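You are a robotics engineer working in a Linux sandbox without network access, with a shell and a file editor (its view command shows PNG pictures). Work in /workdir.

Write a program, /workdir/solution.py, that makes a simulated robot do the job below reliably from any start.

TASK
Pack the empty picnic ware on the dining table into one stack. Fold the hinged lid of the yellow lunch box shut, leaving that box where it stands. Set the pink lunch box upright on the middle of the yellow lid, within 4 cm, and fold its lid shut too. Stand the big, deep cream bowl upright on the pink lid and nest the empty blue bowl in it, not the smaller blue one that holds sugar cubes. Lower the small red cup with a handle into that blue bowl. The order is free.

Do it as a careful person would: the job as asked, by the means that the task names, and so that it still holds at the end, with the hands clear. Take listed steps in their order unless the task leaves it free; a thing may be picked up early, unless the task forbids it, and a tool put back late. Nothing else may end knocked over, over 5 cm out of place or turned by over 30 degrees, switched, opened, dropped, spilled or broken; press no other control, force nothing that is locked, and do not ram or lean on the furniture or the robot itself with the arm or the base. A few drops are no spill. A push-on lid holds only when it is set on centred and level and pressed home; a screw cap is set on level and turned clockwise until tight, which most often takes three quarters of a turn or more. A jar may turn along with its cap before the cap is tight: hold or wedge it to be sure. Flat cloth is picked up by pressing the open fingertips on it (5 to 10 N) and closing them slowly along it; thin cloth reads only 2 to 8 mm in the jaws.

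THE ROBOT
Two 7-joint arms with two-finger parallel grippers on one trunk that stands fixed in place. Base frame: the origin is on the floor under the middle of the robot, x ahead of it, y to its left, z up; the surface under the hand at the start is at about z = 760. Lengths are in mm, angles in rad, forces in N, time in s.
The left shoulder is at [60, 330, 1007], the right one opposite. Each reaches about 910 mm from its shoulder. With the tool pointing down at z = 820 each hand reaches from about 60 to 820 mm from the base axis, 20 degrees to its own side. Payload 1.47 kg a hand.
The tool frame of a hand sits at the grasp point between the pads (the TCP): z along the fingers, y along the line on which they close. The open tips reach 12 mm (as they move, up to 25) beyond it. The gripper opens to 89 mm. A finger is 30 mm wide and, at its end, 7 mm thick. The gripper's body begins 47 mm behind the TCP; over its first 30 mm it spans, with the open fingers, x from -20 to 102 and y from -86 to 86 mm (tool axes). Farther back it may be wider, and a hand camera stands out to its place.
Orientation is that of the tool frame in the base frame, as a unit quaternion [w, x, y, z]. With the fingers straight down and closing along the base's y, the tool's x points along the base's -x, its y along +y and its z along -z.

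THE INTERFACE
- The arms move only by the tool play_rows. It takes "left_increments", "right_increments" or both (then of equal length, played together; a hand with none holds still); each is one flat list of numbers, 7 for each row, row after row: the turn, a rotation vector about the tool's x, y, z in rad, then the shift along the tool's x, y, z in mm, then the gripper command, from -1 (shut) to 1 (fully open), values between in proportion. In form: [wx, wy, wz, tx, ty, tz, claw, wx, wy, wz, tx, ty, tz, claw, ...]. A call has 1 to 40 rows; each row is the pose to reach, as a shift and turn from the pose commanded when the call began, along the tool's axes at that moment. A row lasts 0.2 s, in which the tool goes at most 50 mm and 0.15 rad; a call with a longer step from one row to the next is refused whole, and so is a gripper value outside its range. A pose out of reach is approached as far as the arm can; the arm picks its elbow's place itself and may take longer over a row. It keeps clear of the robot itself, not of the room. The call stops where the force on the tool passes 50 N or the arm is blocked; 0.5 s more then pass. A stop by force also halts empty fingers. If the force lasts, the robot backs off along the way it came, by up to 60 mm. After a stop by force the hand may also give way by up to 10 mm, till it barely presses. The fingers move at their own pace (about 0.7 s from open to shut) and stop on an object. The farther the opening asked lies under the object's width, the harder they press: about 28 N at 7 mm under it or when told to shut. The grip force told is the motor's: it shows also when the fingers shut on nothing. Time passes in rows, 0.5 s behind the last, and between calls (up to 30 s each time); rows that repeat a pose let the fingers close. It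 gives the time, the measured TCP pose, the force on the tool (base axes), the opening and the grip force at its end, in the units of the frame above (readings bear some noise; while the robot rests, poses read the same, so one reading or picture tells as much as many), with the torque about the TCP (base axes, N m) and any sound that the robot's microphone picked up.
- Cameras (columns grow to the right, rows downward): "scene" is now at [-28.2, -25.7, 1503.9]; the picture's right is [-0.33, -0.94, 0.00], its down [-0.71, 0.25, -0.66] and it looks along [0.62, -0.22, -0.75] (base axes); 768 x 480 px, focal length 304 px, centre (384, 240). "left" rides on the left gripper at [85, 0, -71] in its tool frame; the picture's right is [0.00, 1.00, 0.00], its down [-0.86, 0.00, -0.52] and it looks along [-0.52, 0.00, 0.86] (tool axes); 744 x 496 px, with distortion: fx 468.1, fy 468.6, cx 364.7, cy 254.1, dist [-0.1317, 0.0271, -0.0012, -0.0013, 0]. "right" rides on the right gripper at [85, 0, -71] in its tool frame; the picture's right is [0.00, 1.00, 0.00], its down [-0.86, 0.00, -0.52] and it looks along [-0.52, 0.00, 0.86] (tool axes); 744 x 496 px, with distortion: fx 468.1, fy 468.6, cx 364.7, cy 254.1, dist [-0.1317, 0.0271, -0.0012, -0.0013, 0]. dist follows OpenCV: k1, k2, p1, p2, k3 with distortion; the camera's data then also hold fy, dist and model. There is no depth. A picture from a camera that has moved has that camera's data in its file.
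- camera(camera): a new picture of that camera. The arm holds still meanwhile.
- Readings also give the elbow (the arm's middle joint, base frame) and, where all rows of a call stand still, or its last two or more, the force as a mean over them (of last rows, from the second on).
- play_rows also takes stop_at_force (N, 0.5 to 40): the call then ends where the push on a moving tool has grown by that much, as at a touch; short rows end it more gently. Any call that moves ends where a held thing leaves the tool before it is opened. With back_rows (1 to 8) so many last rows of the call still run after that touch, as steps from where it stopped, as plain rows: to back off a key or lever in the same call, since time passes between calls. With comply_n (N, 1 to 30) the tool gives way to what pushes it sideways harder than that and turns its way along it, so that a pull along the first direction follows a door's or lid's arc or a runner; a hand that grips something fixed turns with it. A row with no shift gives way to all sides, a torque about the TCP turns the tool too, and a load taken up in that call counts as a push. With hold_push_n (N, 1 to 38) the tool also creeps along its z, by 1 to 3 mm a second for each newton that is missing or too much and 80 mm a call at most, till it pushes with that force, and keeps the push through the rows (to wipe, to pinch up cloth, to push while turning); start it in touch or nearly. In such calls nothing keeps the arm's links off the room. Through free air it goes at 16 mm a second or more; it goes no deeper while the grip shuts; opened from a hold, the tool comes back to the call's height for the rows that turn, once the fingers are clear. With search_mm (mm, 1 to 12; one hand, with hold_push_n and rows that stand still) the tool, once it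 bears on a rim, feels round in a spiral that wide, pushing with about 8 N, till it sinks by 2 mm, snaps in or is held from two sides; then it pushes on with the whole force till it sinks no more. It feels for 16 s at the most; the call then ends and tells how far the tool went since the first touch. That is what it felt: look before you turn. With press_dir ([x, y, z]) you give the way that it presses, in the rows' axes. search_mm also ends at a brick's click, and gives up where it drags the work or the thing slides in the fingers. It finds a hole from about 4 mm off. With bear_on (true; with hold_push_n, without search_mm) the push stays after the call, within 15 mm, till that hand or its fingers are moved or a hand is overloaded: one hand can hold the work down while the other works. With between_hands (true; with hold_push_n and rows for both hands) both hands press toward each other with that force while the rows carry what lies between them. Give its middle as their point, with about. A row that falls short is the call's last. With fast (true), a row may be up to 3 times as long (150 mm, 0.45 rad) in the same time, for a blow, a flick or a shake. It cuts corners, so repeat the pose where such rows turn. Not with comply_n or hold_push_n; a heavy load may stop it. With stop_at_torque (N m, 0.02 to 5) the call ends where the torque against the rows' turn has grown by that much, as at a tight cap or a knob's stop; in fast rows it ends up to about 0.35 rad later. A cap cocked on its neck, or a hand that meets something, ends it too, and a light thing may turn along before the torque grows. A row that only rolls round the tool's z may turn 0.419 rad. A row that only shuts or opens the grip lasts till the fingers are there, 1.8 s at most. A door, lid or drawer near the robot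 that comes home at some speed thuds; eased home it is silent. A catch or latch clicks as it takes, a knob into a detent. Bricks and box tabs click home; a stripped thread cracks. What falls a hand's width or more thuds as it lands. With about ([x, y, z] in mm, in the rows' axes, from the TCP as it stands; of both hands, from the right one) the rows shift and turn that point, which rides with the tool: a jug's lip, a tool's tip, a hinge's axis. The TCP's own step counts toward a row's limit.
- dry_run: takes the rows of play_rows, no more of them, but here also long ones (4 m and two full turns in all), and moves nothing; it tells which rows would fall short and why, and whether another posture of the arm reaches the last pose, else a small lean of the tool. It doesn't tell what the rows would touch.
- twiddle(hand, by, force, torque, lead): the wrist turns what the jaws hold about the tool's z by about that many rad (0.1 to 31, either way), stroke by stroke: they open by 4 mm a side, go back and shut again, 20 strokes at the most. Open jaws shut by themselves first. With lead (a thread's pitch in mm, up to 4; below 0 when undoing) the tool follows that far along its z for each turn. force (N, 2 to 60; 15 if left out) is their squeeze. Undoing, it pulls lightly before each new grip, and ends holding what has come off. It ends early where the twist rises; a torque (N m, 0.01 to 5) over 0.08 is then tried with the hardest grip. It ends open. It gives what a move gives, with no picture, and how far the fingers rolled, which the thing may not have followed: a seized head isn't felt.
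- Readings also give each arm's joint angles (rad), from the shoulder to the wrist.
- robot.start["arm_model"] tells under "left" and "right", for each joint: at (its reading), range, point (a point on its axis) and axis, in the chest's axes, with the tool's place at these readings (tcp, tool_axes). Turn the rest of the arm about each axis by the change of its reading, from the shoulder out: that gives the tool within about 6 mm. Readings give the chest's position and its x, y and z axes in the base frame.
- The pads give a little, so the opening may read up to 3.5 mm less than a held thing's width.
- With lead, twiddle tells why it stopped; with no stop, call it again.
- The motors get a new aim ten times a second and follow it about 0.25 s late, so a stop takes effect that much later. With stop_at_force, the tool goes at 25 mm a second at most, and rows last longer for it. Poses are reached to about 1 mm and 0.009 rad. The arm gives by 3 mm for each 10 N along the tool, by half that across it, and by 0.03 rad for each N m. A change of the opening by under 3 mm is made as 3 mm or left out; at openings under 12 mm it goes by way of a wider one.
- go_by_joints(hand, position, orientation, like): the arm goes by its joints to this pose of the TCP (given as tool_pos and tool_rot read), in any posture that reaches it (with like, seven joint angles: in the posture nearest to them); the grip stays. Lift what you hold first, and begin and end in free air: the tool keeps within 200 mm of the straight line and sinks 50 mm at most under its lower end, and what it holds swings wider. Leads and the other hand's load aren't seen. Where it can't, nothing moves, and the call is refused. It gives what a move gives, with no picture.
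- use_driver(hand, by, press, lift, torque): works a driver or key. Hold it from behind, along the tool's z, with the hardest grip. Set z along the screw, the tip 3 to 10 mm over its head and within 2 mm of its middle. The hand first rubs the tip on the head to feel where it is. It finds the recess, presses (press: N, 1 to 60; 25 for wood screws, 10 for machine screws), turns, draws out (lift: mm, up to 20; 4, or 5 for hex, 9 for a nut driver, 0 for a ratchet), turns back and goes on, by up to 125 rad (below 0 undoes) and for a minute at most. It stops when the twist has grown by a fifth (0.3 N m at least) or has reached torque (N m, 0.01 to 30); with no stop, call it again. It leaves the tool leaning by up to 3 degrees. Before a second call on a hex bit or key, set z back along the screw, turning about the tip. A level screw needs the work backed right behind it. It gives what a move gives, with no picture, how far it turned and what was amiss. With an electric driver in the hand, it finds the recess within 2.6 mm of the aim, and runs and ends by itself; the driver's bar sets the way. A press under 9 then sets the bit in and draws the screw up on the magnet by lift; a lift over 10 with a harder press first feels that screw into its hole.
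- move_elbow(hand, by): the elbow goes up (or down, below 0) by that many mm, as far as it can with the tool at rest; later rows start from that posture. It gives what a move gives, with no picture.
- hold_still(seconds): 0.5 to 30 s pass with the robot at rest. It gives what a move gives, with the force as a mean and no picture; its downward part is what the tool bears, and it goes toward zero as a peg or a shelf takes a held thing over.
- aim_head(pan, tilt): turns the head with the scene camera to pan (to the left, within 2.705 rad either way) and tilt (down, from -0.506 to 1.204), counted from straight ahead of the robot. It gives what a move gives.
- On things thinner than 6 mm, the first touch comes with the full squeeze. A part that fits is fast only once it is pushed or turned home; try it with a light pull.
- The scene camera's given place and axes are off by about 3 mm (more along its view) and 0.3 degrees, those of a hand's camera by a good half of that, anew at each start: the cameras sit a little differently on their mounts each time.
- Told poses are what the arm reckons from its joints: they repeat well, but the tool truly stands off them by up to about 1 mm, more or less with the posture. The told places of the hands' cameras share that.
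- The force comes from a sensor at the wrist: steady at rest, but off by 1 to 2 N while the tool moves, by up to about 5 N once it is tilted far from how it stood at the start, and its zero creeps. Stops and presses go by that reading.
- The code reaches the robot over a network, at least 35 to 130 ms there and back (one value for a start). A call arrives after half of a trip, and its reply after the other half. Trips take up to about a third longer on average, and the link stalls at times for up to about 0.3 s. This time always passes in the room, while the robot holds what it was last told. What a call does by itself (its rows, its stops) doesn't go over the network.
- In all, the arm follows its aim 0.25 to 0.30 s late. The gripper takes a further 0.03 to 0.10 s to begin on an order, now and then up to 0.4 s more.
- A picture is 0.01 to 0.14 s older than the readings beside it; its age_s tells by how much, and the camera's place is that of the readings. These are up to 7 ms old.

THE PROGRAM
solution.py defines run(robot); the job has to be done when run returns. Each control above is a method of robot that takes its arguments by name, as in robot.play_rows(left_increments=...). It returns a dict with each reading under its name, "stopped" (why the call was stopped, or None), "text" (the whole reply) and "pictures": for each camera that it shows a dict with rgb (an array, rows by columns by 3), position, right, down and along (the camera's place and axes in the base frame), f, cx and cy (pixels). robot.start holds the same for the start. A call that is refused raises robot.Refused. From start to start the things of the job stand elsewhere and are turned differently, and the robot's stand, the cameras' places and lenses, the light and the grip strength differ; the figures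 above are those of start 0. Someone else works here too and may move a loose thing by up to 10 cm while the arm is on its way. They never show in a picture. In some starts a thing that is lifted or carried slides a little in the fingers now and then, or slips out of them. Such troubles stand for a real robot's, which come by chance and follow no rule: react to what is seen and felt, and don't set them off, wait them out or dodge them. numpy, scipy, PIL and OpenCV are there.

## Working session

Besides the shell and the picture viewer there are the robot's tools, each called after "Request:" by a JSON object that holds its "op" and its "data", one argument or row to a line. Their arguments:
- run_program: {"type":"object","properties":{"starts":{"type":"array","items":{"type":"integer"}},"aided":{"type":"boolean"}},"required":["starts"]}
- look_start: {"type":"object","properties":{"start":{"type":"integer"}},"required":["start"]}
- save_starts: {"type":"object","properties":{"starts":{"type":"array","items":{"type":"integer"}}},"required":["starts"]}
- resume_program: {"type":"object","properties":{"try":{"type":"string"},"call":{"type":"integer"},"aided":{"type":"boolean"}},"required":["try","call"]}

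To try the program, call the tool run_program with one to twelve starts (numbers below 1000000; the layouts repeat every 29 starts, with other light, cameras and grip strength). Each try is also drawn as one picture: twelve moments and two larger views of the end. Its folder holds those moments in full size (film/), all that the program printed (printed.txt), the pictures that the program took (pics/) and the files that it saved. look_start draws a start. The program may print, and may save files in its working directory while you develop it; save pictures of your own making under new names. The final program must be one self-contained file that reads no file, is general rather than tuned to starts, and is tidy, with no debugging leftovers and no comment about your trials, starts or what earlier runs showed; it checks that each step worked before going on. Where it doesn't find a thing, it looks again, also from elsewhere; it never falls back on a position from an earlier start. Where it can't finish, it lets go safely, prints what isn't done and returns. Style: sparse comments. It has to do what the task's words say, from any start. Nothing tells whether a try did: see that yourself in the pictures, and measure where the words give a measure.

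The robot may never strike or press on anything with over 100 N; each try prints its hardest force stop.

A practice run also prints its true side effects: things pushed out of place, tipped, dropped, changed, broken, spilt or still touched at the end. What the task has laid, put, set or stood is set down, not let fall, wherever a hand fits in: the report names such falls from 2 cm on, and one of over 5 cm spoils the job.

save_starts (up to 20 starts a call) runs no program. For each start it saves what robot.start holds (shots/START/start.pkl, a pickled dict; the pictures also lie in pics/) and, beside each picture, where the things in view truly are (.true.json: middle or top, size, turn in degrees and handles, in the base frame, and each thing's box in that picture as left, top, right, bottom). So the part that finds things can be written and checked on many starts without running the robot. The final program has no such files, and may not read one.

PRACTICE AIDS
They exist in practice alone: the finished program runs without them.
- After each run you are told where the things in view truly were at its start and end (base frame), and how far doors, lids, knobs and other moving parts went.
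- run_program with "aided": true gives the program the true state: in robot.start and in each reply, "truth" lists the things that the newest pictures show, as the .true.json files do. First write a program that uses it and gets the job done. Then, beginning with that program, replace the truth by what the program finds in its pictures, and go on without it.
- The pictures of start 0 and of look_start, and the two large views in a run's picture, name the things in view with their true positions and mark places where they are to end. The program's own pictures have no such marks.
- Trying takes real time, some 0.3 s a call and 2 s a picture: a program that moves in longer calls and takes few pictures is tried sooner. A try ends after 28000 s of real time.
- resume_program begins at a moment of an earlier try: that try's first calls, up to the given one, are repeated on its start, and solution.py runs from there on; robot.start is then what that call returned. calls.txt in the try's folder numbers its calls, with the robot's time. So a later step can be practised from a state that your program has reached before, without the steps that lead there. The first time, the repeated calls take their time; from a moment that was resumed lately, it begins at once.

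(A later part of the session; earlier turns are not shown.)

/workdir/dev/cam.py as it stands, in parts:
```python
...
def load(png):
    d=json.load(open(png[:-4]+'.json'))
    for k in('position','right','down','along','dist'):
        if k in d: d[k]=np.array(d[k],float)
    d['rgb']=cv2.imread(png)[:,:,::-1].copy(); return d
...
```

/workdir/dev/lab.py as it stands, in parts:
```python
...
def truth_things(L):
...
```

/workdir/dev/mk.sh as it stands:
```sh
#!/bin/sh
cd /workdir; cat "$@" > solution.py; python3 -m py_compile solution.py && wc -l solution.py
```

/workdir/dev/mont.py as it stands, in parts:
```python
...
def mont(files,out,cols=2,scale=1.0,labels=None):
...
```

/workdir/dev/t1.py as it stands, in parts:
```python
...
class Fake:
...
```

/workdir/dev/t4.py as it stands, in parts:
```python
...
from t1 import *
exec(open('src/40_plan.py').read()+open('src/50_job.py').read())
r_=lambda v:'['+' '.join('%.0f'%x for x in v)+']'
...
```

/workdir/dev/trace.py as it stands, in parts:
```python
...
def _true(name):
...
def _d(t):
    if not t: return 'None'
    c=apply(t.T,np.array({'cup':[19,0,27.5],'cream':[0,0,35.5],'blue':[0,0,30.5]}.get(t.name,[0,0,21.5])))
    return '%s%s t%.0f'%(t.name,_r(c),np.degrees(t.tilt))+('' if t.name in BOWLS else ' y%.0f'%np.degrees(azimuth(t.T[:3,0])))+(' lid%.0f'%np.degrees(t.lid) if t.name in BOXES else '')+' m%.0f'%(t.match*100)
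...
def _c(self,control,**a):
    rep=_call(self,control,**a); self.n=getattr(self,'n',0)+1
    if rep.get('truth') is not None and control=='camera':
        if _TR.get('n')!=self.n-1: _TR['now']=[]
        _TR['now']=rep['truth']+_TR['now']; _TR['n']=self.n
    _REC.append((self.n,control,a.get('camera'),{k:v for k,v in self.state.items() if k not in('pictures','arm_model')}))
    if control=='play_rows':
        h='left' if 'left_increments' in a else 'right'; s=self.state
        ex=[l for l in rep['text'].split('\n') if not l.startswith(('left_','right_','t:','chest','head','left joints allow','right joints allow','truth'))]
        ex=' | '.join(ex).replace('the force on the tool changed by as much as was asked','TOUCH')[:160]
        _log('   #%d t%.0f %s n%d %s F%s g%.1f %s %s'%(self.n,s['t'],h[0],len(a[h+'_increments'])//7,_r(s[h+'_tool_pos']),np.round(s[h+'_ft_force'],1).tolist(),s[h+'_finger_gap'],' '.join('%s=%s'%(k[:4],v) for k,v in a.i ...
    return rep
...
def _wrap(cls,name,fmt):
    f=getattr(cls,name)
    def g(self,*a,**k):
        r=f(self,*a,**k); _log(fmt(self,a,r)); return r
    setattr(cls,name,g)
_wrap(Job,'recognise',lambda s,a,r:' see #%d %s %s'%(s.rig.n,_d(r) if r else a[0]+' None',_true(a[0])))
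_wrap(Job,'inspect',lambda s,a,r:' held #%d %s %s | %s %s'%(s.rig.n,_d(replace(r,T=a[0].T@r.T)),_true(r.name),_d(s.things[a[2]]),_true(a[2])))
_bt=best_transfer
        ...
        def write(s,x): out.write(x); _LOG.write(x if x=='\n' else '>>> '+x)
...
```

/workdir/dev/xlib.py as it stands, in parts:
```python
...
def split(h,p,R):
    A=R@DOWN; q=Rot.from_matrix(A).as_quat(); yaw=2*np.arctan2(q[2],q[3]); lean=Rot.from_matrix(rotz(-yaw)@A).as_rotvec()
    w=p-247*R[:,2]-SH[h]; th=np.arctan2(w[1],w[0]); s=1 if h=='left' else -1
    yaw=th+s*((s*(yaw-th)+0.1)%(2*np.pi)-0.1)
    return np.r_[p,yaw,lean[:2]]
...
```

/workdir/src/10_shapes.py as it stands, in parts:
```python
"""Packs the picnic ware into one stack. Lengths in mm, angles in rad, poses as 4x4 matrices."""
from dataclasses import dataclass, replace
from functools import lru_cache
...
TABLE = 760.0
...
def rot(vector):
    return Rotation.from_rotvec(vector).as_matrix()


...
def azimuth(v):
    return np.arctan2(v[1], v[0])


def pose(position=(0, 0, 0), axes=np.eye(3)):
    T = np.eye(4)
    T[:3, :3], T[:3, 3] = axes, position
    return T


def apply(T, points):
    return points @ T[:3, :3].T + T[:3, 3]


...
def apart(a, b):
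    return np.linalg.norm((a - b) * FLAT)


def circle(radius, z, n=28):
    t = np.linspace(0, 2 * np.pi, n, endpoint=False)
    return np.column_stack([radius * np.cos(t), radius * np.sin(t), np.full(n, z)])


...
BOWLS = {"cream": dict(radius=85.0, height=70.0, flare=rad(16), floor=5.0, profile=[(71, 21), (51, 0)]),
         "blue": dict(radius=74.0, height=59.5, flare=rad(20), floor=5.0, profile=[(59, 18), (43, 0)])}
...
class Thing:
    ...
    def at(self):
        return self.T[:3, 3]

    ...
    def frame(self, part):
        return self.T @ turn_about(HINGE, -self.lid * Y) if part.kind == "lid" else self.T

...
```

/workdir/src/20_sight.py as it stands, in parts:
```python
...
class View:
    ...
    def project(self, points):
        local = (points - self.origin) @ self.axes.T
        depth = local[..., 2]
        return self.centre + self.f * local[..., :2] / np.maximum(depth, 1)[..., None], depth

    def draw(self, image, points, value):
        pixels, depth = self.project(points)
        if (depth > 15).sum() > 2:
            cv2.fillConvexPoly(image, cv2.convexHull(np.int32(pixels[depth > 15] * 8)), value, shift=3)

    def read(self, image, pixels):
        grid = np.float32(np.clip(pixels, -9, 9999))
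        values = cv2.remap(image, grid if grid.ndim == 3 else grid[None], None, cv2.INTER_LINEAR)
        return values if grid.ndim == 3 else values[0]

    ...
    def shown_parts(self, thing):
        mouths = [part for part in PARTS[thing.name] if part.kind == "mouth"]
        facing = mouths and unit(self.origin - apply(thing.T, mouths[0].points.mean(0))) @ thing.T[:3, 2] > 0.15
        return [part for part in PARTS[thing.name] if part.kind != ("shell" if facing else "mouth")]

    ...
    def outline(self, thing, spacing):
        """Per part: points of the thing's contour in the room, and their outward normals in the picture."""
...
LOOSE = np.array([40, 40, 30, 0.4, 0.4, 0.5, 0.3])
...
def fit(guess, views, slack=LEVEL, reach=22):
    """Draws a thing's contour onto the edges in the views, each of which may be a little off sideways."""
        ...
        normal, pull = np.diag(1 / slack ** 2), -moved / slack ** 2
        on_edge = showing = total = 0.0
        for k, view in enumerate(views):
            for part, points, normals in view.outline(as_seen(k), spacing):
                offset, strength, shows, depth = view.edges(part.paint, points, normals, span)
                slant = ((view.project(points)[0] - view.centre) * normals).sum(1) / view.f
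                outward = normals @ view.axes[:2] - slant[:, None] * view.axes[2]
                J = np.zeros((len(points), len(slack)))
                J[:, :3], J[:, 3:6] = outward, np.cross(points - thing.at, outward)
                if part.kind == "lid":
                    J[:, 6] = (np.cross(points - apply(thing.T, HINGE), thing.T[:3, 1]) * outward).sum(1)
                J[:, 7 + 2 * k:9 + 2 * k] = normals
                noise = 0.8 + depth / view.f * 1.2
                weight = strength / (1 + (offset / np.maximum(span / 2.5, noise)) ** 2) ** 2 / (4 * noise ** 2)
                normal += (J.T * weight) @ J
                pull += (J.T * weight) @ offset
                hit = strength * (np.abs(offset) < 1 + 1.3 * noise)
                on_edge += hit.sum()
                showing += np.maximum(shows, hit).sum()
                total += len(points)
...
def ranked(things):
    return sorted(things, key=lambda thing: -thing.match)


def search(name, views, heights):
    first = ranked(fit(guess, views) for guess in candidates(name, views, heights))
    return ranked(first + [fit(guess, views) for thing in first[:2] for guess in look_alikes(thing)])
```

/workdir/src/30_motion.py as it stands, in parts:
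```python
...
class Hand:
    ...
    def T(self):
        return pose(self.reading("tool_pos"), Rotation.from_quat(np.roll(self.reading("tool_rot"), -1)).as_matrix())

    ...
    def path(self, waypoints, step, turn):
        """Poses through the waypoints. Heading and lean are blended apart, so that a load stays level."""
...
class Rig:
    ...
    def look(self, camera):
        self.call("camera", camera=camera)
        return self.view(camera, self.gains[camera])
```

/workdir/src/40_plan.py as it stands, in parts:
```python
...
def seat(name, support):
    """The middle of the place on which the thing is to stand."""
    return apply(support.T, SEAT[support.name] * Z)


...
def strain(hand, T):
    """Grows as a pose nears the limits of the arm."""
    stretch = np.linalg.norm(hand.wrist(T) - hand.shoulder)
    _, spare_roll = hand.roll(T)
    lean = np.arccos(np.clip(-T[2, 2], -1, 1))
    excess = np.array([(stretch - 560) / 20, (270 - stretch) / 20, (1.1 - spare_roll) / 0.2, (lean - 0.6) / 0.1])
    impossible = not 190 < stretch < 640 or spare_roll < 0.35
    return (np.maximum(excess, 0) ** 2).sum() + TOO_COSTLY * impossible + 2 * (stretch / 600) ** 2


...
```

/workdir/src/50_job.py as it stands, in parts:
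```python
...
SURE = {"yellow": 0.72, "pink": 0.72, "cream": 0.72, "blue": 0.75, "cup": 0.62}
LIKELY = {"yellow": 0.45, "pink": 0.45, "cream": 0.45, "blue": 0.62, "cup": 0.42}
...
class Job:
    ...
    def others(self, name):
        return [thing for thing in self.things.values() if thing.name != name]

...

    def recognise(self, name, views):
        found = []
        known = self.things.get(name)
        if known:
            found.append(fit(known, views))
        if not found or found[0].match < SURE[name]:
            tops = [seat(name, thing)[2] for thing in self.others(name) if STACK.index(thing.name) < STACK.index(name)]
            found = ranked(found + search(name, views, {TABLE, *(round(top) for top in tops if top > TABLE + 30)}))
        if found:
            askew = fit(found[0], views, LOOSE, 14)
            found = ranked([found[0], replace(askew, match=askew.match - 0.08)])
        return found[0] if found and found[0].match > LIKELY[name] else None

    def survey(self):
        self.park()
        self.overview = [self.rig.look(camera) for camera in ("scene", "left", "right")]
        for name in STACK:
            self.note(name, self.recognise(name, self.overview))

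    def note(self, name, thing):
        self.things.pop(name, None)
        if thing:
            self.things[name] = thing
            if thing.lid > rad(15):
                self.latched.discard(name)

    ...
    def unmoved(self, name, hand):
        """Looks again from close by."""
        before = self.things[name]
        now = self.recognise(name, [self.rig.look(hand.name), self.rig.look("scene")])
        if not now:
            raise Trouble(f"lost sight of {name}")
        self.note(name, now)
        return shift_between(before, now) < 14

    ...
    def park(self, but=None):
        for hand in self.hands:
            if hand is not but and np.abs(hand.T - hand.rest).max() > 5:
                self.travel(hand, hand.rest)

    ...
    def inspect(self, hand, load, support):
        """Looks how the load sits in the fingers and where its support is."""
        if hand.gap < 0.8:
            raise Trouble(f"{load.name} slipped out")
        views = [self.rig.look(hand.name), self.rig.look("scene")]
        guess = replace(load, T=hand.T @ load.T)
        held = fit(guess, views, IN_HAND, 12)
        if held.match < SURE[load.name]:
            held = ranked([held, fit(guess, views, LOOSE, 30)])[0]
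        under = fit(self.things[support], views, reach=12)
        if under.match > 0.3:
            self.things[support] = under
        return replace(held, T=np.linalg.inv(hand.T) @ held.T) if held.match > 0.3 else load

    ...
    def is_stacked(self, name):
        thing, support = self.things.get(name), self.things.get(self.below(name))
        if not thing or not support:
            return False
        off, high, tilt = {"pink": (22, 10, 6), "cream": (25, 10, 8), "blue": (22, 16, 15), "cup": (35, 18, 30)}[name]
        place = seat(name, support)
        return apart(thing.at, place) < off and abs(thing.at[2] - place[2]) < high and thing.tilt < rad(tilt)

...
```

```bash
cd /workdir && python3 - <<'EOF'
s=open('src/40_plan.py').read()
s=s.replace('''    excess = np.array([(stretch - 560) / 20, (270 - stretch) / 20, (1.1 - spare_roll) / 0.2, (lean - 0.6) / 0.1])
''','''    across = -hand.side * T[1, 3]
    excess = np.array([(stretch - 560) / 20, (270 - stretch) / 20, (1.1 - spare_roll) / 0.2, (lean - 0.6) / 0.1,
                       (across - 100) / 100])
''')
open('src/40_plan.py','w').write(s)
EOF
dev/mk.sh src/*.py dev/trace.py
```

```text
1111 solution.py
```

Request:
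{"op": "run_program", "data": {
  "starts": [3,0],
  "aided": true
}}

```text
start 3: the program ran to its end; ended at 376 s after 215 calls; force stops 0; side effects: none; picture: runs/008_start3/film.png
truly, at the start (base frame, mm): lunch box lid middle [278.0, -150.0, 870.0], turned to 105.0 degrees (shut 0.0, open 105.0); lunch box middle [391.0, 267.0, 781.0], turned 161.0 degrees; second lunch box lid middle [355.0, 161.0, 870.0], turned to 105.0 degrees (shut 0.0, open 105.0); mixing bowl middle [600.0, -180.0, 795.0], turned 90.0 degrees; soup bowl middle [675.0, 43.0, 791.0], turned -104.0 degrees; coffee cup middle [617.0, 201.0, 788.0], turned 145.0 degrees; lunch box middle [390.0, -150.0, 781.0], turned 90.0 degrees; soda siphon stand gas button middle [830.0, 220.0, 1170.0], slid to -0.0 (shut 0.0, open 6.0); soda stand head middle [830.0, 220.0, 1145.0], slid to 0.0 (shut 0.0, open 150.0); nutcracker lever middle [580.0, 579.0, 939.0], turned to 0.0 degrees (shut 0.0, open 60.0)
truly, at the end (base frame, mm): lunch box lid middle [393.0, -150.0, 827.0], turned to -0.0 degrees (shut 0.0, open 105.0); lunch box middle [381.0, -148.0, 856.0], turned 91.0 degrees; second lunch box lid middle [384.0, -148.0, 901.0], turned to -0.0 degrees (shut 0.0, open 105.0); mixing bowl middle [393.0, -150.0, 944.0], turned 103.0 degrees; soup bowl middle [675.0, 43.0, 791.0], turned -104.0 degrees; coffee cup middle [617.0, 201.0, 788.0], turned 145.0 degrees; nutcracker lever middle [580.0, 579.0, 939.0], turned to 0.0 degrees (shut 0.0, open 60.0); music box lid middle [568.0, -480.0, 840.0], turned to -0.0 degrees (shut 0.0, open 100.0)
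truly, parts that move: lunch box lid turns from 0 (shut) to 105 (open) degrees: 105 at the start, -0 to 105 on the way, -0 at the end; second lunch box lid turns from 0 (shut) to 105 (open) degrees: 105 at the start, -0 to 105 on the way, -0 at the end; soda siphon stand gas button slides from 0 (shut) to 6 (open) mm: -0 at the start, -0 to -0 on the way, -0 at the end; soda stand head slides from 0 (shut) to 150 (open) mm: 0 at the start, 0 to 0 on the way, 0 at the end; nutcracker lever turns from 0 (shut) to 60 (open) degrees: 0 at the start, 0 to 0 on the way, 0 at the end; music box lid turns from 0 (shut) to 100 (open) degrees: -0 at the start, -0 to -0 on the way, -0 at the end; coffee mill crank turns from 0 (shut) to 360 (open) degrees: 0 at the start, 0 to 0 on the way, 0 at the end; music box crank turns from 0 (shut) to 360 (open) degrees: 0 at the start, 0 to 0 on the way, 0 at the end
shut the yellow lid: lost sight of yellow
shut the yellow lid: lost sight of yellow
shut the yellow lid: lost sight of yellow
shut the yellow lid: lost sight of yellow
shut the yellow lid: lost sight of yellow
shut the yellow lid: lost sight of yellow
Not done: shut the yellow lid; set the pink box on the yellow one; nest the blue bowl in the cream one; lower the cup into the blue bowl

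start 0: the program ran to its end; ended at 245 s after 157 calls; force stops 0; side effects: none; picture: runs/008_start0/film.png
truly, at the start (base frame, mm): lunch box lid middle [378.0, -200.0, 870.0], turned to 105.0 degrees (shut 0.0, open 105.0); lunch box middle [396.0, 32.0, 781.0], turned -176.0 degrees; second lunch box lid middle [404.0, -76.0, 872.0], turned to 102.5 degrees (shut 0.0, open 105.0); mixing bowl middle [696.0, -302.0, 795.0], turned 3.0 degrees; soup bowl middle [699.0, 16.0, 791.0], turned -53.0 degrees; coffee cup middle [753.0, 194.0, 788.0], turned 63.0 degrees
truly, at the end (base frame, mm): lunch box lid middle [493.0, -200.0, 827.0], turned to -0.0 degrees (shut 0.0, open 105.0); lunch box middle [481.0, -199.0, 856.0], turned 87.0 degrees; second lunch box lid middle [370.0, -193.0, 944.0], turned to 105.0 degrees (shut 0.0, open 105.0); mixing bowl middle [696.0, -302.0, 795.0], turned 3.0 degrees; soup bowl middle [699.0, 16.0, 791.0], turned -53.0 degrees; coffee cup middle [753.0, 194.0, 788.0], turned 63.0 degrees; nutcracker lever middle [680.0, 529.0, 939.0], turned to 0.0 degrees (shut 0.0, open 60.0)
truly, parts that move: lunch box lid turns from 0 (shut) to 105 (open) degrees: 105 at the start, -0 to 105 on the way, -0 at the end; second lunch box lid turns from 0 (shut) to 105 (open) degrees: 102.5 at the start, 102.5 to 105 on the way, 105 at the end; nutcracker lever turns from 0 (shut) to 60 (open) degrees: 0 at the start, 0 to 0 on the way, 0 at the end; music box lid turns from 0 (shut) to 100 (open) degrees: -0 at the start, -0 to -0 on the way, -0 at the end; coffee mill crank turns from 0 (shut) to 360 (open) degrees: 0 at the start, 0 to 0 on the way, 0 at the end
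set the pink box on the yellow one: no hand can take pink
Not done: set the pink box on the yellow one; shut the pink lid; stand the cream bowl on the pink lid; nest the blue bowl in the cream one; lower the cup into the blue bowl
```

```bash
cd /workdir; head -112 runs/008_start3/log.txt | cut -c1-190; echo; grep -v '^   #' runs/008_start0/log.txt | head -40 | cut -c1-190
```

```text
   #2 t10 l n40 [314 487 1189] F[0.6, -0.1, 0.2] g88.8  
   #3 t11 l n3 [310 500 1191] F[0.3, -0.2, 0.0] g88.8  
   #4 t20 r n40 [313 -481 1191] F[-0.3, -0.1, 0.1] g88.8  
   #5 t21 r n3 [310 -500 1190] F[0.1, -0.2, -0.3] g88.8  
 see #8 yellow[390 -149 780] t0 y0 lid105 m89 T[390 -150 782] y0 lid105
 see #8 pink[391 267 781] t0 y71 lid105 m93 T[391 267 781] y71 lid105 t0
 see #8 cream[600 -180 795] t0 m92 T[600 -180 795] t0
 see #8 blue[674 43 790] t0 m86 T[675 43 791] t0
 see #8 cup[615 201 786] t0 y146 m75 T[617 201 788] t0 y146
   #9 t32 l n24 [227 -149 987] F[0.1, -0.1, 0.2] g0.0  
 see #11 yellow[389 -149 780] t0 y0 lid105 m92 T[390 -150 781] y0 lid105 t0
   #12 t36 l n9 [224 -148 916] F[0.2, 0.1, 0.2] g0.0 stop=4.0 
   #13 t40 l n16 [394 -149 905] F[0.2, -0.1, 0.4] g0.0  
   #14 t42 l n10 [437 -148 879] F[0.0, -0.4, 0.1] g0.0 stop=6 
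   #15 t45 l n10 [438 -149 864] F[0.1, -0.1, 2.0] g0.0 stop=3 stopped in row 8 (left hand): TOUCH; the commanded pose now lies on the row's line, as far along as the tool got
   #16 t47 l n8 [438 -149 862] F[-1.1, 2.2, 10.4] g0.0 hold=10 
   #17 t49 l n8 [439 -149 858] F[-1.1, 4.1, 16.7] g0.0 hold=17 heard: click
   #18 t50 l n4 [435 -148 898] F[0.3, 0.0, -0.5] g0.0  
   #19 t56 l n26 [314 502 1188] F[0.6, -0.2, 0.2] g0.0  
 see #22 yellow[390 -149 780] t0 y-0 lid1 m90 T[390 -150 782] y0 lid-0
 see #22 pink[391 267 781] t0 y71 lid105 m93 T[391 267 781] y71 lid105 t0
 see #22 cream[599 -181 795] t0 m91 T[600 -180 795] t0
 see #22 blue[674 43 790] t0 m83 T[675 43 791] t0
 see #22 cup[615 201 786] t0 y146 m74 T[617 201 788] t0 y146
PLAN pink right at [285 278 797] z [ 0.12 -0.04 -0.99] x [0.32 0.95 0.  ] cost 18.2 to [367 -46 871] z [-0.   -0.12 -0.99] cost 1.3 0.0s
   #23 t65 r n33 [273 282 906] F[-0.1, 0.1, -0.1] g35.6  
 see #25 pink[389 267 781] t0 y71 lid107 m90 T[391 267 781] y71 lid105 t0
   #26 t67 r n5 [279 279 841] F[0.2, -0.2, -0.3] g35.6  
 see #28 pink[389 267 781] t0 y72 lid106 m94 T[391 267 781] y71 lid105 t0
   #29 t68 r n1 [278 279 839] F[0.0, 0.1, -0.3] g35.6  
   #30 t70 r n9 [284 277 796] F[-0.1, -0.3, -0.2] g35.6 stop=4.0 
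   #31 t72 r n1 [284 277 797] F[0.5, -0.2, 0.2] g2.9  
   #32 t73 r n4 [284 277 822] F[-0.1, 0.2, -2.5] g2.9  
   #33 t78 r n21 [368 -45 900] F[0.1, 0.1, -2.6] g2.9  
 held #35 pink[390 -147 882] t1 y-0 lid105 m98 T[393 -148 883] y0 lid105 t1 | yellow[386 -150 780] t0 y-0 lid1 m72 T[390 -150 781] y0 lid-0 t0
   #36 t79 r n1 [364 -47 900] F[0.3, -0.1, -2.6] g2.9  
   #37 t82 r n11 [363 -48 872] F[0.1, 0.0, -1.8] g2.9 stop=3.5 stopped in row 10 (right hand): TOUCH; the commanded pose now lies on the row's line, as far along as the tool got
   #38 t83 r n1 [363 -48 872] F[0.1, -0.1, -0.4] g22.0  
   #39 t85 r n8 [364 -42 917] F[0.4, -0.1, -0.1] g22.0  
   #40 t86 r n2 [364 -37 956] F[0.3, 0.0, -0.7] g22.0  
   #41 t91 r n22 [310 -499 1192] F[0.5, 0.3, -0.2] g22.0  
 see #44 yellow[385 -147 793] t5 y-179 lid4 m57 T[390 -150 782] y0 lid-0
 see #44 pink[388 -150 854] t0 y0 lid105 m96 T[388 -151 856] y0 lid105 t0
 see #44 cream[599 -181 795] t0 m91 T[600 -180 795] t0
 see #44 blue[673 44 790] t0 m82 T[675 43 791] t0
 see #44 cup[612 203 786] t0 y145 m72 T[617 201 788] t0 y146
PLAN pink right at [365 -253 871] z [-0.    0.12 -0.99] x [1.   0.01 0.  ] cost 18.0 to [360 -254 883] z [-0.    0.12 -0.99] cost 1.1 0.0s
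   #45 t98 r n21 [363 -267 980] F[0.1, 0.1, -0.2] g36.0  
 see #47 pink[386 -149 854] t0 y0 lid105 m90 T[388 -151 856] y0 lid105 t0
   #48 t99 r n5 [362 -258 916] F[-0.1, -0.3, -0.3] g36.0  
 see #50 pink[386 -149 854] t0 y-0 lid105 m96 T[388 -151 856] y0 lid105 t0
   #51 t100 r n1 [362 -258 912] F[0.1, 0.2, -0.1] g36.0  
   #52 t103 r n9 [361 -251 871] F[0.3, 0.0, -0.3] g36.0 stop=4.0 
   #53 t104 r n1 [361 -252 870] F[0.0, -0.2, -0.3] g3.6  
   #54 t106 r n4 [361 -252 896] F[0.1, -0.1, -2.8] g3.6  
   #55 t107 r n4 [360 -254 919] F[0.1, 0.0, -2.6] g3.6  
 held #57 pink[382 -149 898] t3 y1 lid105 m98 T[385 -151 900] y1 lid105 t3 | yellow[381 -143 793] t5 y-179 lid1 m60 T[390 -150 781] y0 lid-0 t0
   #58 t108 r n1 [355 -251 919] F[0.0, 0.0, -2.7] g3.6  
   #59 t111 r n13 [356 -250 870] F[0.2, -0.1, -1.8] g3.6 stop=3.5 
   #60 t112 r n1 [356 -250 870] F[0.3, 0.2, -0.1] g22.0  
   #61 t115 r n8 [355 -258 915] F[0.2, -0.3, 0.2] g22.0  
   #62 t116 r n2 [354 -265 954] F[0.2, 0.0, -0.3] g22.0  
   #63 t121 r n22 [311 -500 1190] F[0.2, 0.1, -0.3] g22.0  
 see #66 yellow[385 -148 793] t5 y-179 lid7 m62 T[390 -150 782] y0 lid-0
 see #66 pink[380 -147 867] t0 y1 lid104 m91 T[382 -147 856] y1 lid105 t0
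 see #66 cream[599 -181 795] t0 m91 T[600 -180 795] t0
 see #66 blue[673 44 790] t0 m82 T[675 43 791] t0
 see #66 cup[613 203 786] t0 y145 m70 T[617 201 788] t0 y146
   #67 t127 r n19 [218 -148 1072] F[0.0, -0.2, -0.4] g0.0  
 see #69 pink[382 -146 858] t1 y1 lid105 m87 T[382 -147 856] y1 lid105 t0
   #70 t131 r n10 [217 -148 993] F[0.1, 0.2, -0.4] g0.0 stop=4.0 
   #71 t134 r n16 [385 -145 981] F[0.1, 0.2, -0.1] g0.0  
   #72 t137 r n10 [429 -146 958] F[-0.1, 0.7, -0.1] g0.0 stop=6 
   #73 t140 r n10 [430 -145 939] F[-0.4, 0.0, 0.8] g0.0 stop=3 stopped in row 10 (right hand): TOUCH; the commanded pose now lies on the row's line, as far along as the tool got
   #74 t142 r n8 [430 -145 934] F[1.3, -0.8, 8.2] g0.0 hold=10 heard: click
   #75 t143 r n4 [427 -146 982] F[0.1, 0.5, -0.3] g0.0  
   #76 t148 r n21 [309 -500 1191] F[0.3, 0.3, -0.1] g0.0  
 see #79 yellow[385 -147 793] t5 y-179 lid9 m64 T[390 -150 782] y0 lid-0
 see #79 pink[381 -147 858] t1 y1 lid0 m95 T[381 -148 856] y1 lid-0 t0
 see #79 cream[599 -181 795] t0 m90 T[600 -180 795] t0
 see #79 blue[673 44 790] t0 m84 T[675 43 791] t0
 see #79 cup[614 201 786] t0 y145 m74 T[617 201 788] t0 y146
PLAN cream right at [545 -242 825] z [ 0.18  0.21 -0.96] x [ 0.75 -0.66  0.  ] cost 2.4 to [346 -221 976] z [ 0.12  0.25 -0.96] cost 0.7 0.1s
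   #80 t154 r n18 [528 -265 931] F[0.3, 0.0, 0.2] g36.0  
 see #82 cream[601 -180 795] t0 m91 T[600 -180 795] t0
   #83 t156 r n5 [537 -249 868] F[-0.1, 0.4, -0.2] g36.0  
 see #85 cream[601 -180 795] t0 m91 T[600 -180 795] t0
   #86 t157 r n2 [545 -254 866] F[-0.2, 0.4, -0.3] g36.0  
   #87 t160 r n9 [552 -244 825] F[-0.1, 0.1, 0.0] g36.0 stop=4.0 
   #88 t161 r n1 [552 -245 826] F[-0.5, -0.2, 1.8] g3.2  
   #89 t162 r n4 [551 -245 850] F[0.0, 0.1, -3.5] g3.2  
   #90 t166 r n16 [346 -221 1004] F[-0.1, 0.2, -3.7] g3.2  
 held #92 cream[379 -146 972] t0 m88 T[378 -148 973] t1 | pink[385 -147 858] t1 y0 lid9 m73 T[381 -148 856] y1 lid-0 t0
   #93 t167 r n1 [352 -223 1005] F[-0.5, 0.2, -3.6] g3.2  
   #94 t170 r n10 [352 -222 974] F[-0.2, -0.2, -2.8] g3.2 stop=3.5 stopped in row 10 (right hand): TOUCH; the commanded pose now lies on the row's line, as far along as the tool got
   #95 t171 r n1 [352 -222 974] F[-0.3, 0.1, -0.3] g22.0  
   #96 t173 r n8 [347 -234 1018] F[0.0, 0.0, -0.1] g22.0  
   #97 t174 r n3 [342 -245 1056] F[0.0, 0.2, -0.2] g22.0  
   #98 t178 r n16 [309 -501 1189] F[0.0, 0.2, -0.2] g22.0  
 see #101 yellow None T[390 -150 782] y0 lid-0
 see #101 pink[380 -147 858] t1 y1 lid0 m60 T[381 -148 856] y1 lid-0 t0
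 see #101 cream[385 -148 946] t0 m85 T[385 -149 944] t0
 see #101 blue[673 44 790] t0 m83 T[675 43 791] t0
 see #101 cup[612 203 786] t0 y145 m73 T[617 201 788] t0 y146
   #102 t182 l n11 [470 259 1170] F[0.5, 0.2, 0.2] g0.0  
 see #104 yellow None T[390 -150 782] y0 lid-0
   #105 t186 l n11 [310 501 1188] F[0.8, -0.4, 0.4] g0.0  
   #106 t188 r n11 [470 -259 1170] F[-0.5, -0.1, 0.0] g22.0  
 see #108 yellow None T[390 -150 781] y0 lid-0 t0
   #109 t192 r n11 [310 -501 1190] F[-0.2, 0.2, -0.1] g22.0  
   #110 t196 l n16 [472 61 1170] F[0.5, 0.1, 0.4] g0.0  
 see #112 yellow[389 -154 781] t0 y-1 lid0 m54 T[390 -150 782] y0 lid-0

 see #8 yellow[489 -198 780] t0 y1 lid104 m84 T[490 -200 782] y0 lid105
 see #8 pink[394 31 781] t0 y94 lid103 m88 T[396 32 781] y95 lid102 t0
 see #8 cream[693 -302 796] t0 m83 T[696 -302 795] t0
 see #8 blue[695 14 791] t0 m83 T[699 16 791] t0
 see #8 cup[750 192 786] t0 y61 m73 T[753 194 788] t0 y62
 see #11 yellow[487 -200 780] t0 y0 lid105 m95 T[490 -200 781] y0 lid105 t0
 see #22 yellow[490 -200 780] t0 y1 lid1 m81 T[490 -200 782] y0 lid-0
 see #22 pink[394 31 781] t0 y94 lid105 m91 T[396 32 782] y95 lid105 t0
 see #22 cream[693 -302 796] t0 m91 T[696 -302 795] t0
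 see #22 blue[695 14 790] t0 m85 T[699 16 791] t0
 see #22 cup[747 193 786] t0 y61 m72 T[753 194 788] t0 y62
PLAN pink right at [499 15 797] z [-0.12 -0.01 -0.99] x [-0.08  1.   -0.  ] cost 11.4 to [467 -303 871] z [-0.    0.12 -0.99] cost 1.1 0.1s
 see #25 pink[396 28 781] t0 y94 lid105 m91 T[396 32 782] y95 lid105 t0
 see #28 pink[396 29 781] t0 y94 lid105 m96 T[396 32 782] y95 lid105 t0
 held #35 pink[492 -200 875] t2 y1 lid105 m94 T[492 -200 876] y1 lid105 t2 | yellow[494 -203 780] t0 y0 lid1 m61 T[490 -200 781] y0 lid-0 t0
 see #44 yellow[482 -205 799] t5 y-1 lid4 m70 T[490 -200 782] y0 lid-0
 see #44 pink[493 -203 854] t0 y1 lid105 m95 T[494 -203 856] y1 lid105 t0
 see #44 cream[693 -302 796] t0 m89 T[696 -302 795] t0
 see #44 blue[695 15 791] t0 m80 T[699 16 791] t0
 see #44 cup[750 192 786] t0 y62 m73 T[753 194 788] t0 y62
>>> set the pink box on the yellow one: no hand can take pink
 see #47 yellow[482 -206 799] t5 y-1 lid3 m66 T[490 -200 782] y0 lid-0
 see #47 pink[493 -203 855] t0 y1 lid105 m90 T[494 -203 856] y1 lid105 t0
 see #47 cream[693 -302 796] t0 m87 T[696 -302 795] t0
 see #47 blue[695 15 791] t0 m79 T[699 16 791] t0
 see #47 cup[750 192 786] t0 y62 m73 T[753 194 788] t0 y62
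PLAN pink right at [467 -100 871] z [ 0.   -0.12 -0.99] x [1.   0.02 0.  ] cost 23.0 to [458 -98 889] z [-0.   -0.12 -0.99] cost 1.6 0.0s
 see #50 pink[492 -204 855] t0 y0 lid105 m89 T[494 -203 856] y1 lid105 t0
 see #53 pink[493 -204 855] t0 y1 lid105 m92 T[494 -203 856] y1 lid105 t0
 held #60 pink[483 -202 914] t1 y-1 lid106 m91 T[482 -200 914] y-1 lid105 t2 | yellow[485 -206 799] t5 y-2 lid1 m58 T[490 -200 781] y0 lid-0 t0
 see #69 yellow[482 -206 799] t5 y-1 lid1 m74 T[479 -199 856] y0 lid-0 t0
 see #69 pink[478 -199 857] t0 y-2 lid104 m87 T[479 -199 856] y-2 lid105 t0
 see #69 cream[693 -302 796] t0 m89 T[696 -302 795] t0
 see #69 blue[695 15 791] t0 m79 T[699 16 791] t0
 see #69 cup[750 192 786] t0 y61 m73 T[753 194 788] t0 y62
PLAN pink right at [457 -95 873] z [-0.   -0.13 -0.99] x [ 1.   -0.03  0.  ] cost 14.3 to [457 -98 889] z [-0.   -0.12 -0.99] cost 1.6 0.0s
 see #72 pink[479 -200 857] t0 y-2 lid105 m91 T[479 -199 856] y-2 lid105 t0
 see #75 pink[480 -200 857] t0 y-1 lid105 m94 T[479 -199 856] y-2 lid105 t0
 held #82 pink[478 -203 910] t2 y0 lid104 m95 T[479 -201 910] y-1 lid105 t2 | yellow[484 -206 799] t5 y-2 lid1 m74 T[490 -200 781] y0 lid-0 t0
 see #91 yellow[482 -206 799] t5 y-1 lid1 m57 T[490 -200 782] y0 lid-0
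```

```bash
cd /workdir; for r in runs/008_start3 runs/008_start0; do ls -l --time-style=full-iso $r | awk '{print $7,$9}' | cut -c1-8,19- | tr '\n' ' '; echo; ls -l --time-style=full-iso $r/pics/*.png | awk '{print $7}' | cut -c1-8 | sed -n '1p;20p;40p;$p' | tr '\n' ' '; ls $r/pics/*.png | wc -l; done; head -12 runs/008_start3/calls.txt; uptime
```

```text
  00:00:00 calls.txt 19:19:14 film 00:00:00 film.png 19:18:57 log.txt 19:18:56 pics 19:18:57 printed.txt 19:18:57 rec.pkl 19:06:11 solution.py 
00:00:00 00:00:00 00:00:00 00:00:00 109
  00:00:00 calls.txt 19:14:19 film 00:00:00 film.png 19:14:04 log.txt 19:14:04 pics 19:14:04 printed.txt 19:14:04 rec.pkl 19:06:11 solution.py 
00:00:00 00:00:00 00:00:00 00:00:00 68
1 1.4 s aim_head
2 10.1 s play_rows
3 11.3 s play_rows
4 19.9 s play_rows
5 21.1 s play_rows
6 21.2 s camera
7 21.3 s camera
8 21.4 s camera
9 32.3 s play_rows
10 32.3 s camera
11 32.4 s camera
12 36.0 s play_rows
 20:24:25 up  9:33,  0 users,  load average: 0.07, 0.02, 0.00
```

View /workdir/runs/008_start3/pics/101_right.png

```text
The path /workdir/runs/008_start3/pics/101_right.png does not exist. Please provide a valid path.
```

```bash
cd /workdir && ls runs/008_start3/pics/*.png | sed -n '4,9p' | tr '\n' ' '; cat > dev/replay.py <<'EOF'
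import sys,os; sys.path.insert(0,'dev')
from t1 import *
for f in sorted(glob.glob('src/[45]0_*.py')): exec(open(f).read())
class Run:
    def __init__(s,d):
        s.d=d=glob.glob(f'runs/{d}*')[0] if not os.path.isdir(d) else d
        s.rec=pickle.load(open(d+'/rec.pkl','rb')); s.cams=[r for r in s.rec if r[1]=='camera']
        s.files=dict(zip([r[0] for r in s.cams],sorted(f for f in glob.glob(d+'/pics/*.png') if '/000_' not in f)))
        st=dict(s.rec[0][3]); st['pictures']={c:load(f'{d}/pics/000_{c}.png') for c in('scene','left','right')}
        s.rig=Rig(Fake(st))
    def view(s,n):
        _,_,c,st=s.rec[n-1]; s.rig.state=dict(st,pictures={c:load(s.files[n])}); return s.rig.view(c,s.rig.gains[c])
    def group(s,n):
        ns=[n]
        while s.rec[ns[0]-2][1]=='camera' and s.rec[ns[0]-2][2] not in [s.rec[k-1][2] for k in ns]: ns.insert(0,ns[0]-1)
        return ns
    def views(s,n): return [s.view(k) for k in s.group(n)]
    def truth(s,n):
        L=sum([s.rec[k-1][3].get('truth') or [] for k in s.group(n)],[]); out={}
        for k,t in truth_things(L).items(): out[k]=Thing(k,pose(t['p'],rot(t['yaw']*Z)),t.get('lid',0))
        return out
def desc(t): return 'None' if not t else '%s [%.0f %.0f %.0f] t%.0f y%.0f lid%.0f m%.0f'%(t.name,*t.at,np.degrees(t.tilt),np.degrees(azimuth(t.T[:3,0])),np.degrees(t.lid),t.match*100)
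def crop(v,things,at,half=190,size=480,raw=False):
    u,d=v.project(at); S=size/(2*half*v.f/max(d,150))
    im=cv2.warpAffine(np.uint8(v.rgb[:,:,::-1]*(0.6+0.4*v.open[...,None])),np.array([[S,0,size/2-S*u[0]],[0,S,size/2-S*u[1]]]),(size,size))
    for t in things:
        for part,P,N in v.outline(t,7):
            for q in v.project(P)[0]: cv2.circle(im,tuple(np.int32((q-u)*S+size/2+.5)),1,(0,140,0) if t.name!='yellow' else (255,0,0),-1)
    return im
if __name__=='__main__':
    R=Run(sys.argv[1]); ims=[]
    for n in map(int,sys.argv[3:]):
        V=R.views(n); T=R.truth(n); names=sys.argv[2].split(',')
        for k in names: print(n,desc(T[k]),'|',desc(fit(T[k],V)),'|',desc(fit(T[k],V,reach=8)))
        ims+=[crop(v,[T[k] for k in names],T[names[0]].middle+30*Z) for v in V]
    mont(ims,'view/a.png',3 if len(ims)%3==0 else 4,1)
EOF
python3 dev/replay.py 008_start3 yellow,pink 44 101
```

```text
runs/008_start3/pics/008_scene.png runs/008_start3/pics/009_left.png runs/008_start3/pics/010_right.png runs/008_start3/pics/013_left.png runs/008_start3/pics/014_scene.png runs/008_start3/pics/026_scene.png 44 yellow [390 -150 760] t0 y0 lid-0 m0 | yellow [388 -144 760] t0 y0 lid2 m52 | yellow [389 -149 760] t0 y0 lid4 m48
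44 pink [388 -151 835] t0 y0 lid105 m0 | pink [388 -150 835] t0 y0 lid105 m96 | pink [388 -150 835] t0 y0 lid105 m96
101 yellow [390 -150 760] t0 y0 lid-0 m0 | yellow [389 -145 760] t0 y0 lid4 m41 | yellow [389 -149 760] t0 y0 lid3 m37
101 pink [381 -147 835] t0 y1 lid-0 m0 | pink [380 -147 835] t0 y1 lid1 m60 | pink [380 -147 835] t0 y1 lid1 m60
```

View /workdir/view/a.png

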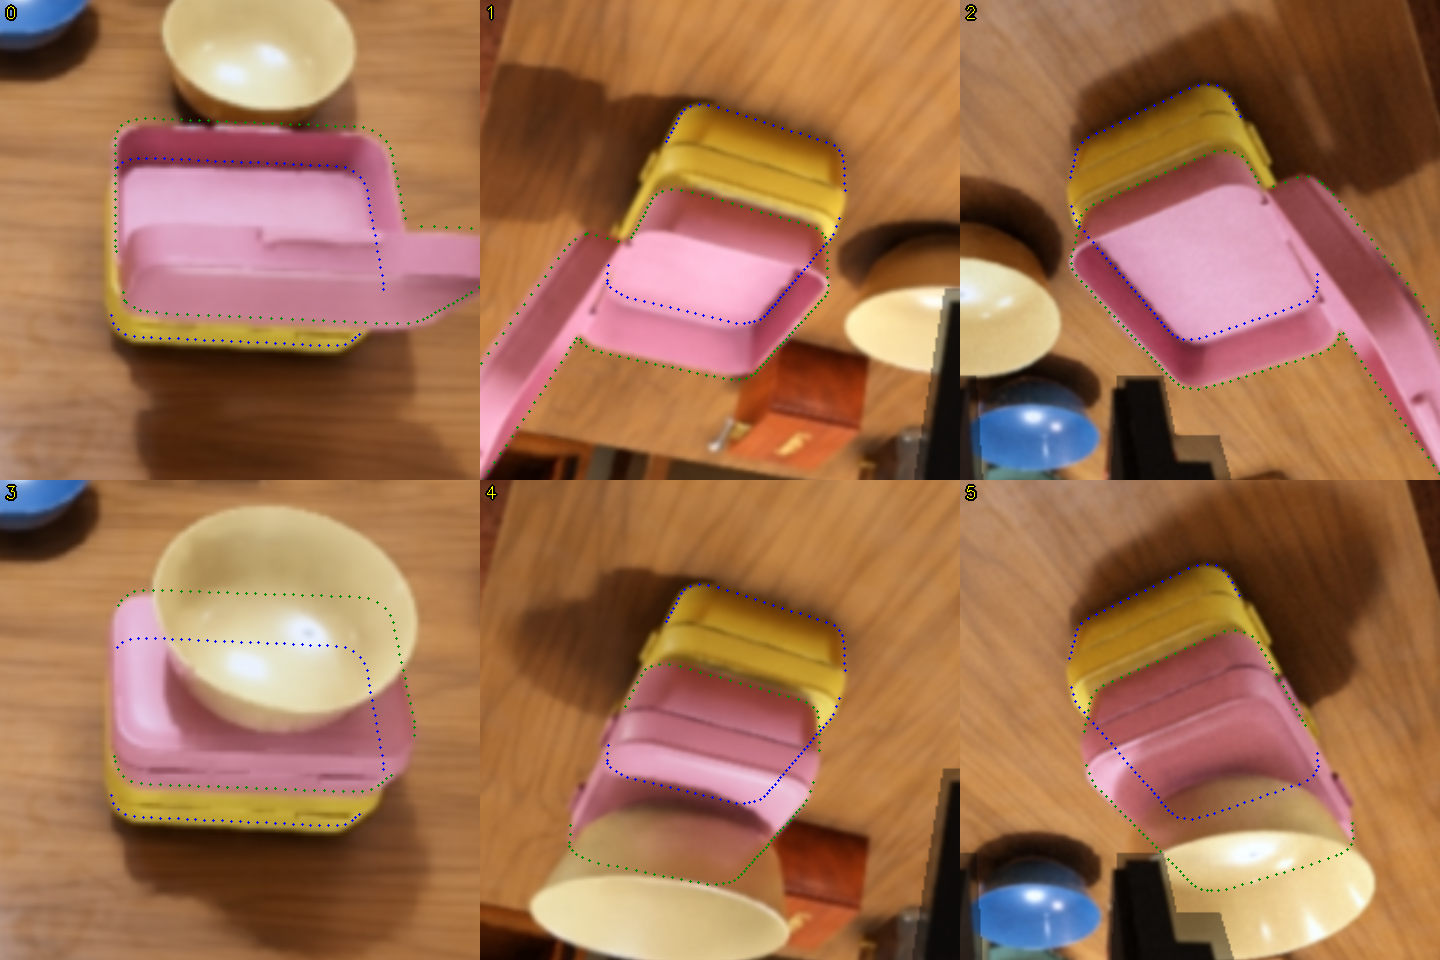

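```bash
cd /workdir && python3 - <<'EOF'
s=open('src/20_sight.py').read()
s=s.replace('''    def read(self, image, pixels):''','''    def past(self, things):
        """The same view, blind where these things stand in the way."""
        view = copy(self)
        view.open = self.open.copy()
        for thing in things:
            for part in self.shown_parts(thing):
                self.draw(view.open, apply(thing.frame(part), part.points), 0)
        return view

    def read(self, image, pixels):''')
s=s.replace('''                J[:, :3], J[:, 3:6] = outward, np.cross(points - thing.at, outward)
''','''                J[:, :3], J[:, 3:6] = outward, np.cross(points - thing.at, outward)
                if thing.name in BOWLS:
                    J[:, 3:6] -= np.outer(J[:, 3:6] @ thing.T[:3, 2], thing.T[:3, 2])
''')
s=s.replace('''                if part.kind == "lid":
                    J[:, 6]''','''                if part.kind == "lid" and guess.lid > 0:
                    J[:, 6]''')
open('src/20_sight.py','w').write(s)
s=open('src/10_shapes.py').read()
s=s.replace('from dataclasses import','from copy import copy\nfrom dataclasses import')
open('src/10_shapes.py','w').write(s)

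s=open('src/50_job.py').read()
a=s.index('    def recognise('); b=s.index('    def note(')
s=s[:a]+'''    def recognise(self, name, views):
        known = self.things.get(name)
        on_top = [thing for thing in self.others(name) if known and STACK.index(thing.name) > STACK.index(name)
                  and apart(thing.at, known.at) < 60 and thing.at[2] > known.at[2]]
        views = [view.past(on_top) for view in views]
        found = [fit(known, views)] if known else []
        if not found or found[0].match < SURE[name]:
            tops = [seat(name, thing)[2] for thing in self.others(name) if STACK.index(thing.name) < STACK.index(name)]
            found = ranked(found + search(name, views, {TABLE, *(round(top) for top in tops if top > TABLE + 30)}))
        if found and not on_top:
            askew = fit(found[0], views, LOOSE, 14)
            found = ranked([found[0], replace(askew, match=askew.match - 0.1)])
        return found[0] if found and found[0].match > LIKELY[name] else None

    def survey(self):
        """Looks at all things from the top down. What still bears its load is where it was."""
        self.park()
        self.overview = [self.rig.look(camera) for camera in ("scene", "left", "right")]
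        for name, above in reversed(list(zip(STACK, STACK[1:] + (None,)))):
            if not (above and self.is_stacked(above)):
                self.note(name, self.recognise(name, self.overview))

'''+s[b:]
s=s.replace('''        now = self.recognise(name, [self.rig.look(hand.name), self.rig.look("scene")])
''','''        views = [self.rig.look(hand.name)]
        now = fit(before, views)
        if now.match < SURE[name]:
            now = self.recognise(name, views + [self.rig.look("scene")])
''')
s=s.replace('''        under = fit(self.things[support], views, reach=12)
        if under.match > 0.3:
            self.things[support] = under
''','''        under = fit(self.things[support], [view.past([held]) for view in views], reach=12)
        if under.match > 0.5 and support in BOWLS:
            self.things[support] = under
''')
open('src/50_job.py','w').write(s)
s=open('dev/trace.py').read()
s=s.replace("_wrap(Job,'inspect'","_wrap(Job,'unmoved',lambda s,a,r:' near #%d %s %s %s'%(s.rig.n,_d(s.things[a[0]]),_true(a[0]),'' if r else 'MOVED'))\n_wrap(Job,'inspect'")
s=s.replace(""".replace('the force on the tool changed by as much as was asked','TOUCH')[:160]""",""".replace('the force on the tool changed by as much as was asked','TOUCH').replace("; the commanded pose now lies on the row's line, as far along as the tool got",'')[:160]""")
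open('dev/trace.py','w').write(s)
EOF
dev/mk.sh src/*.py dev/trace.py
```

```text
1130 solution.py
```

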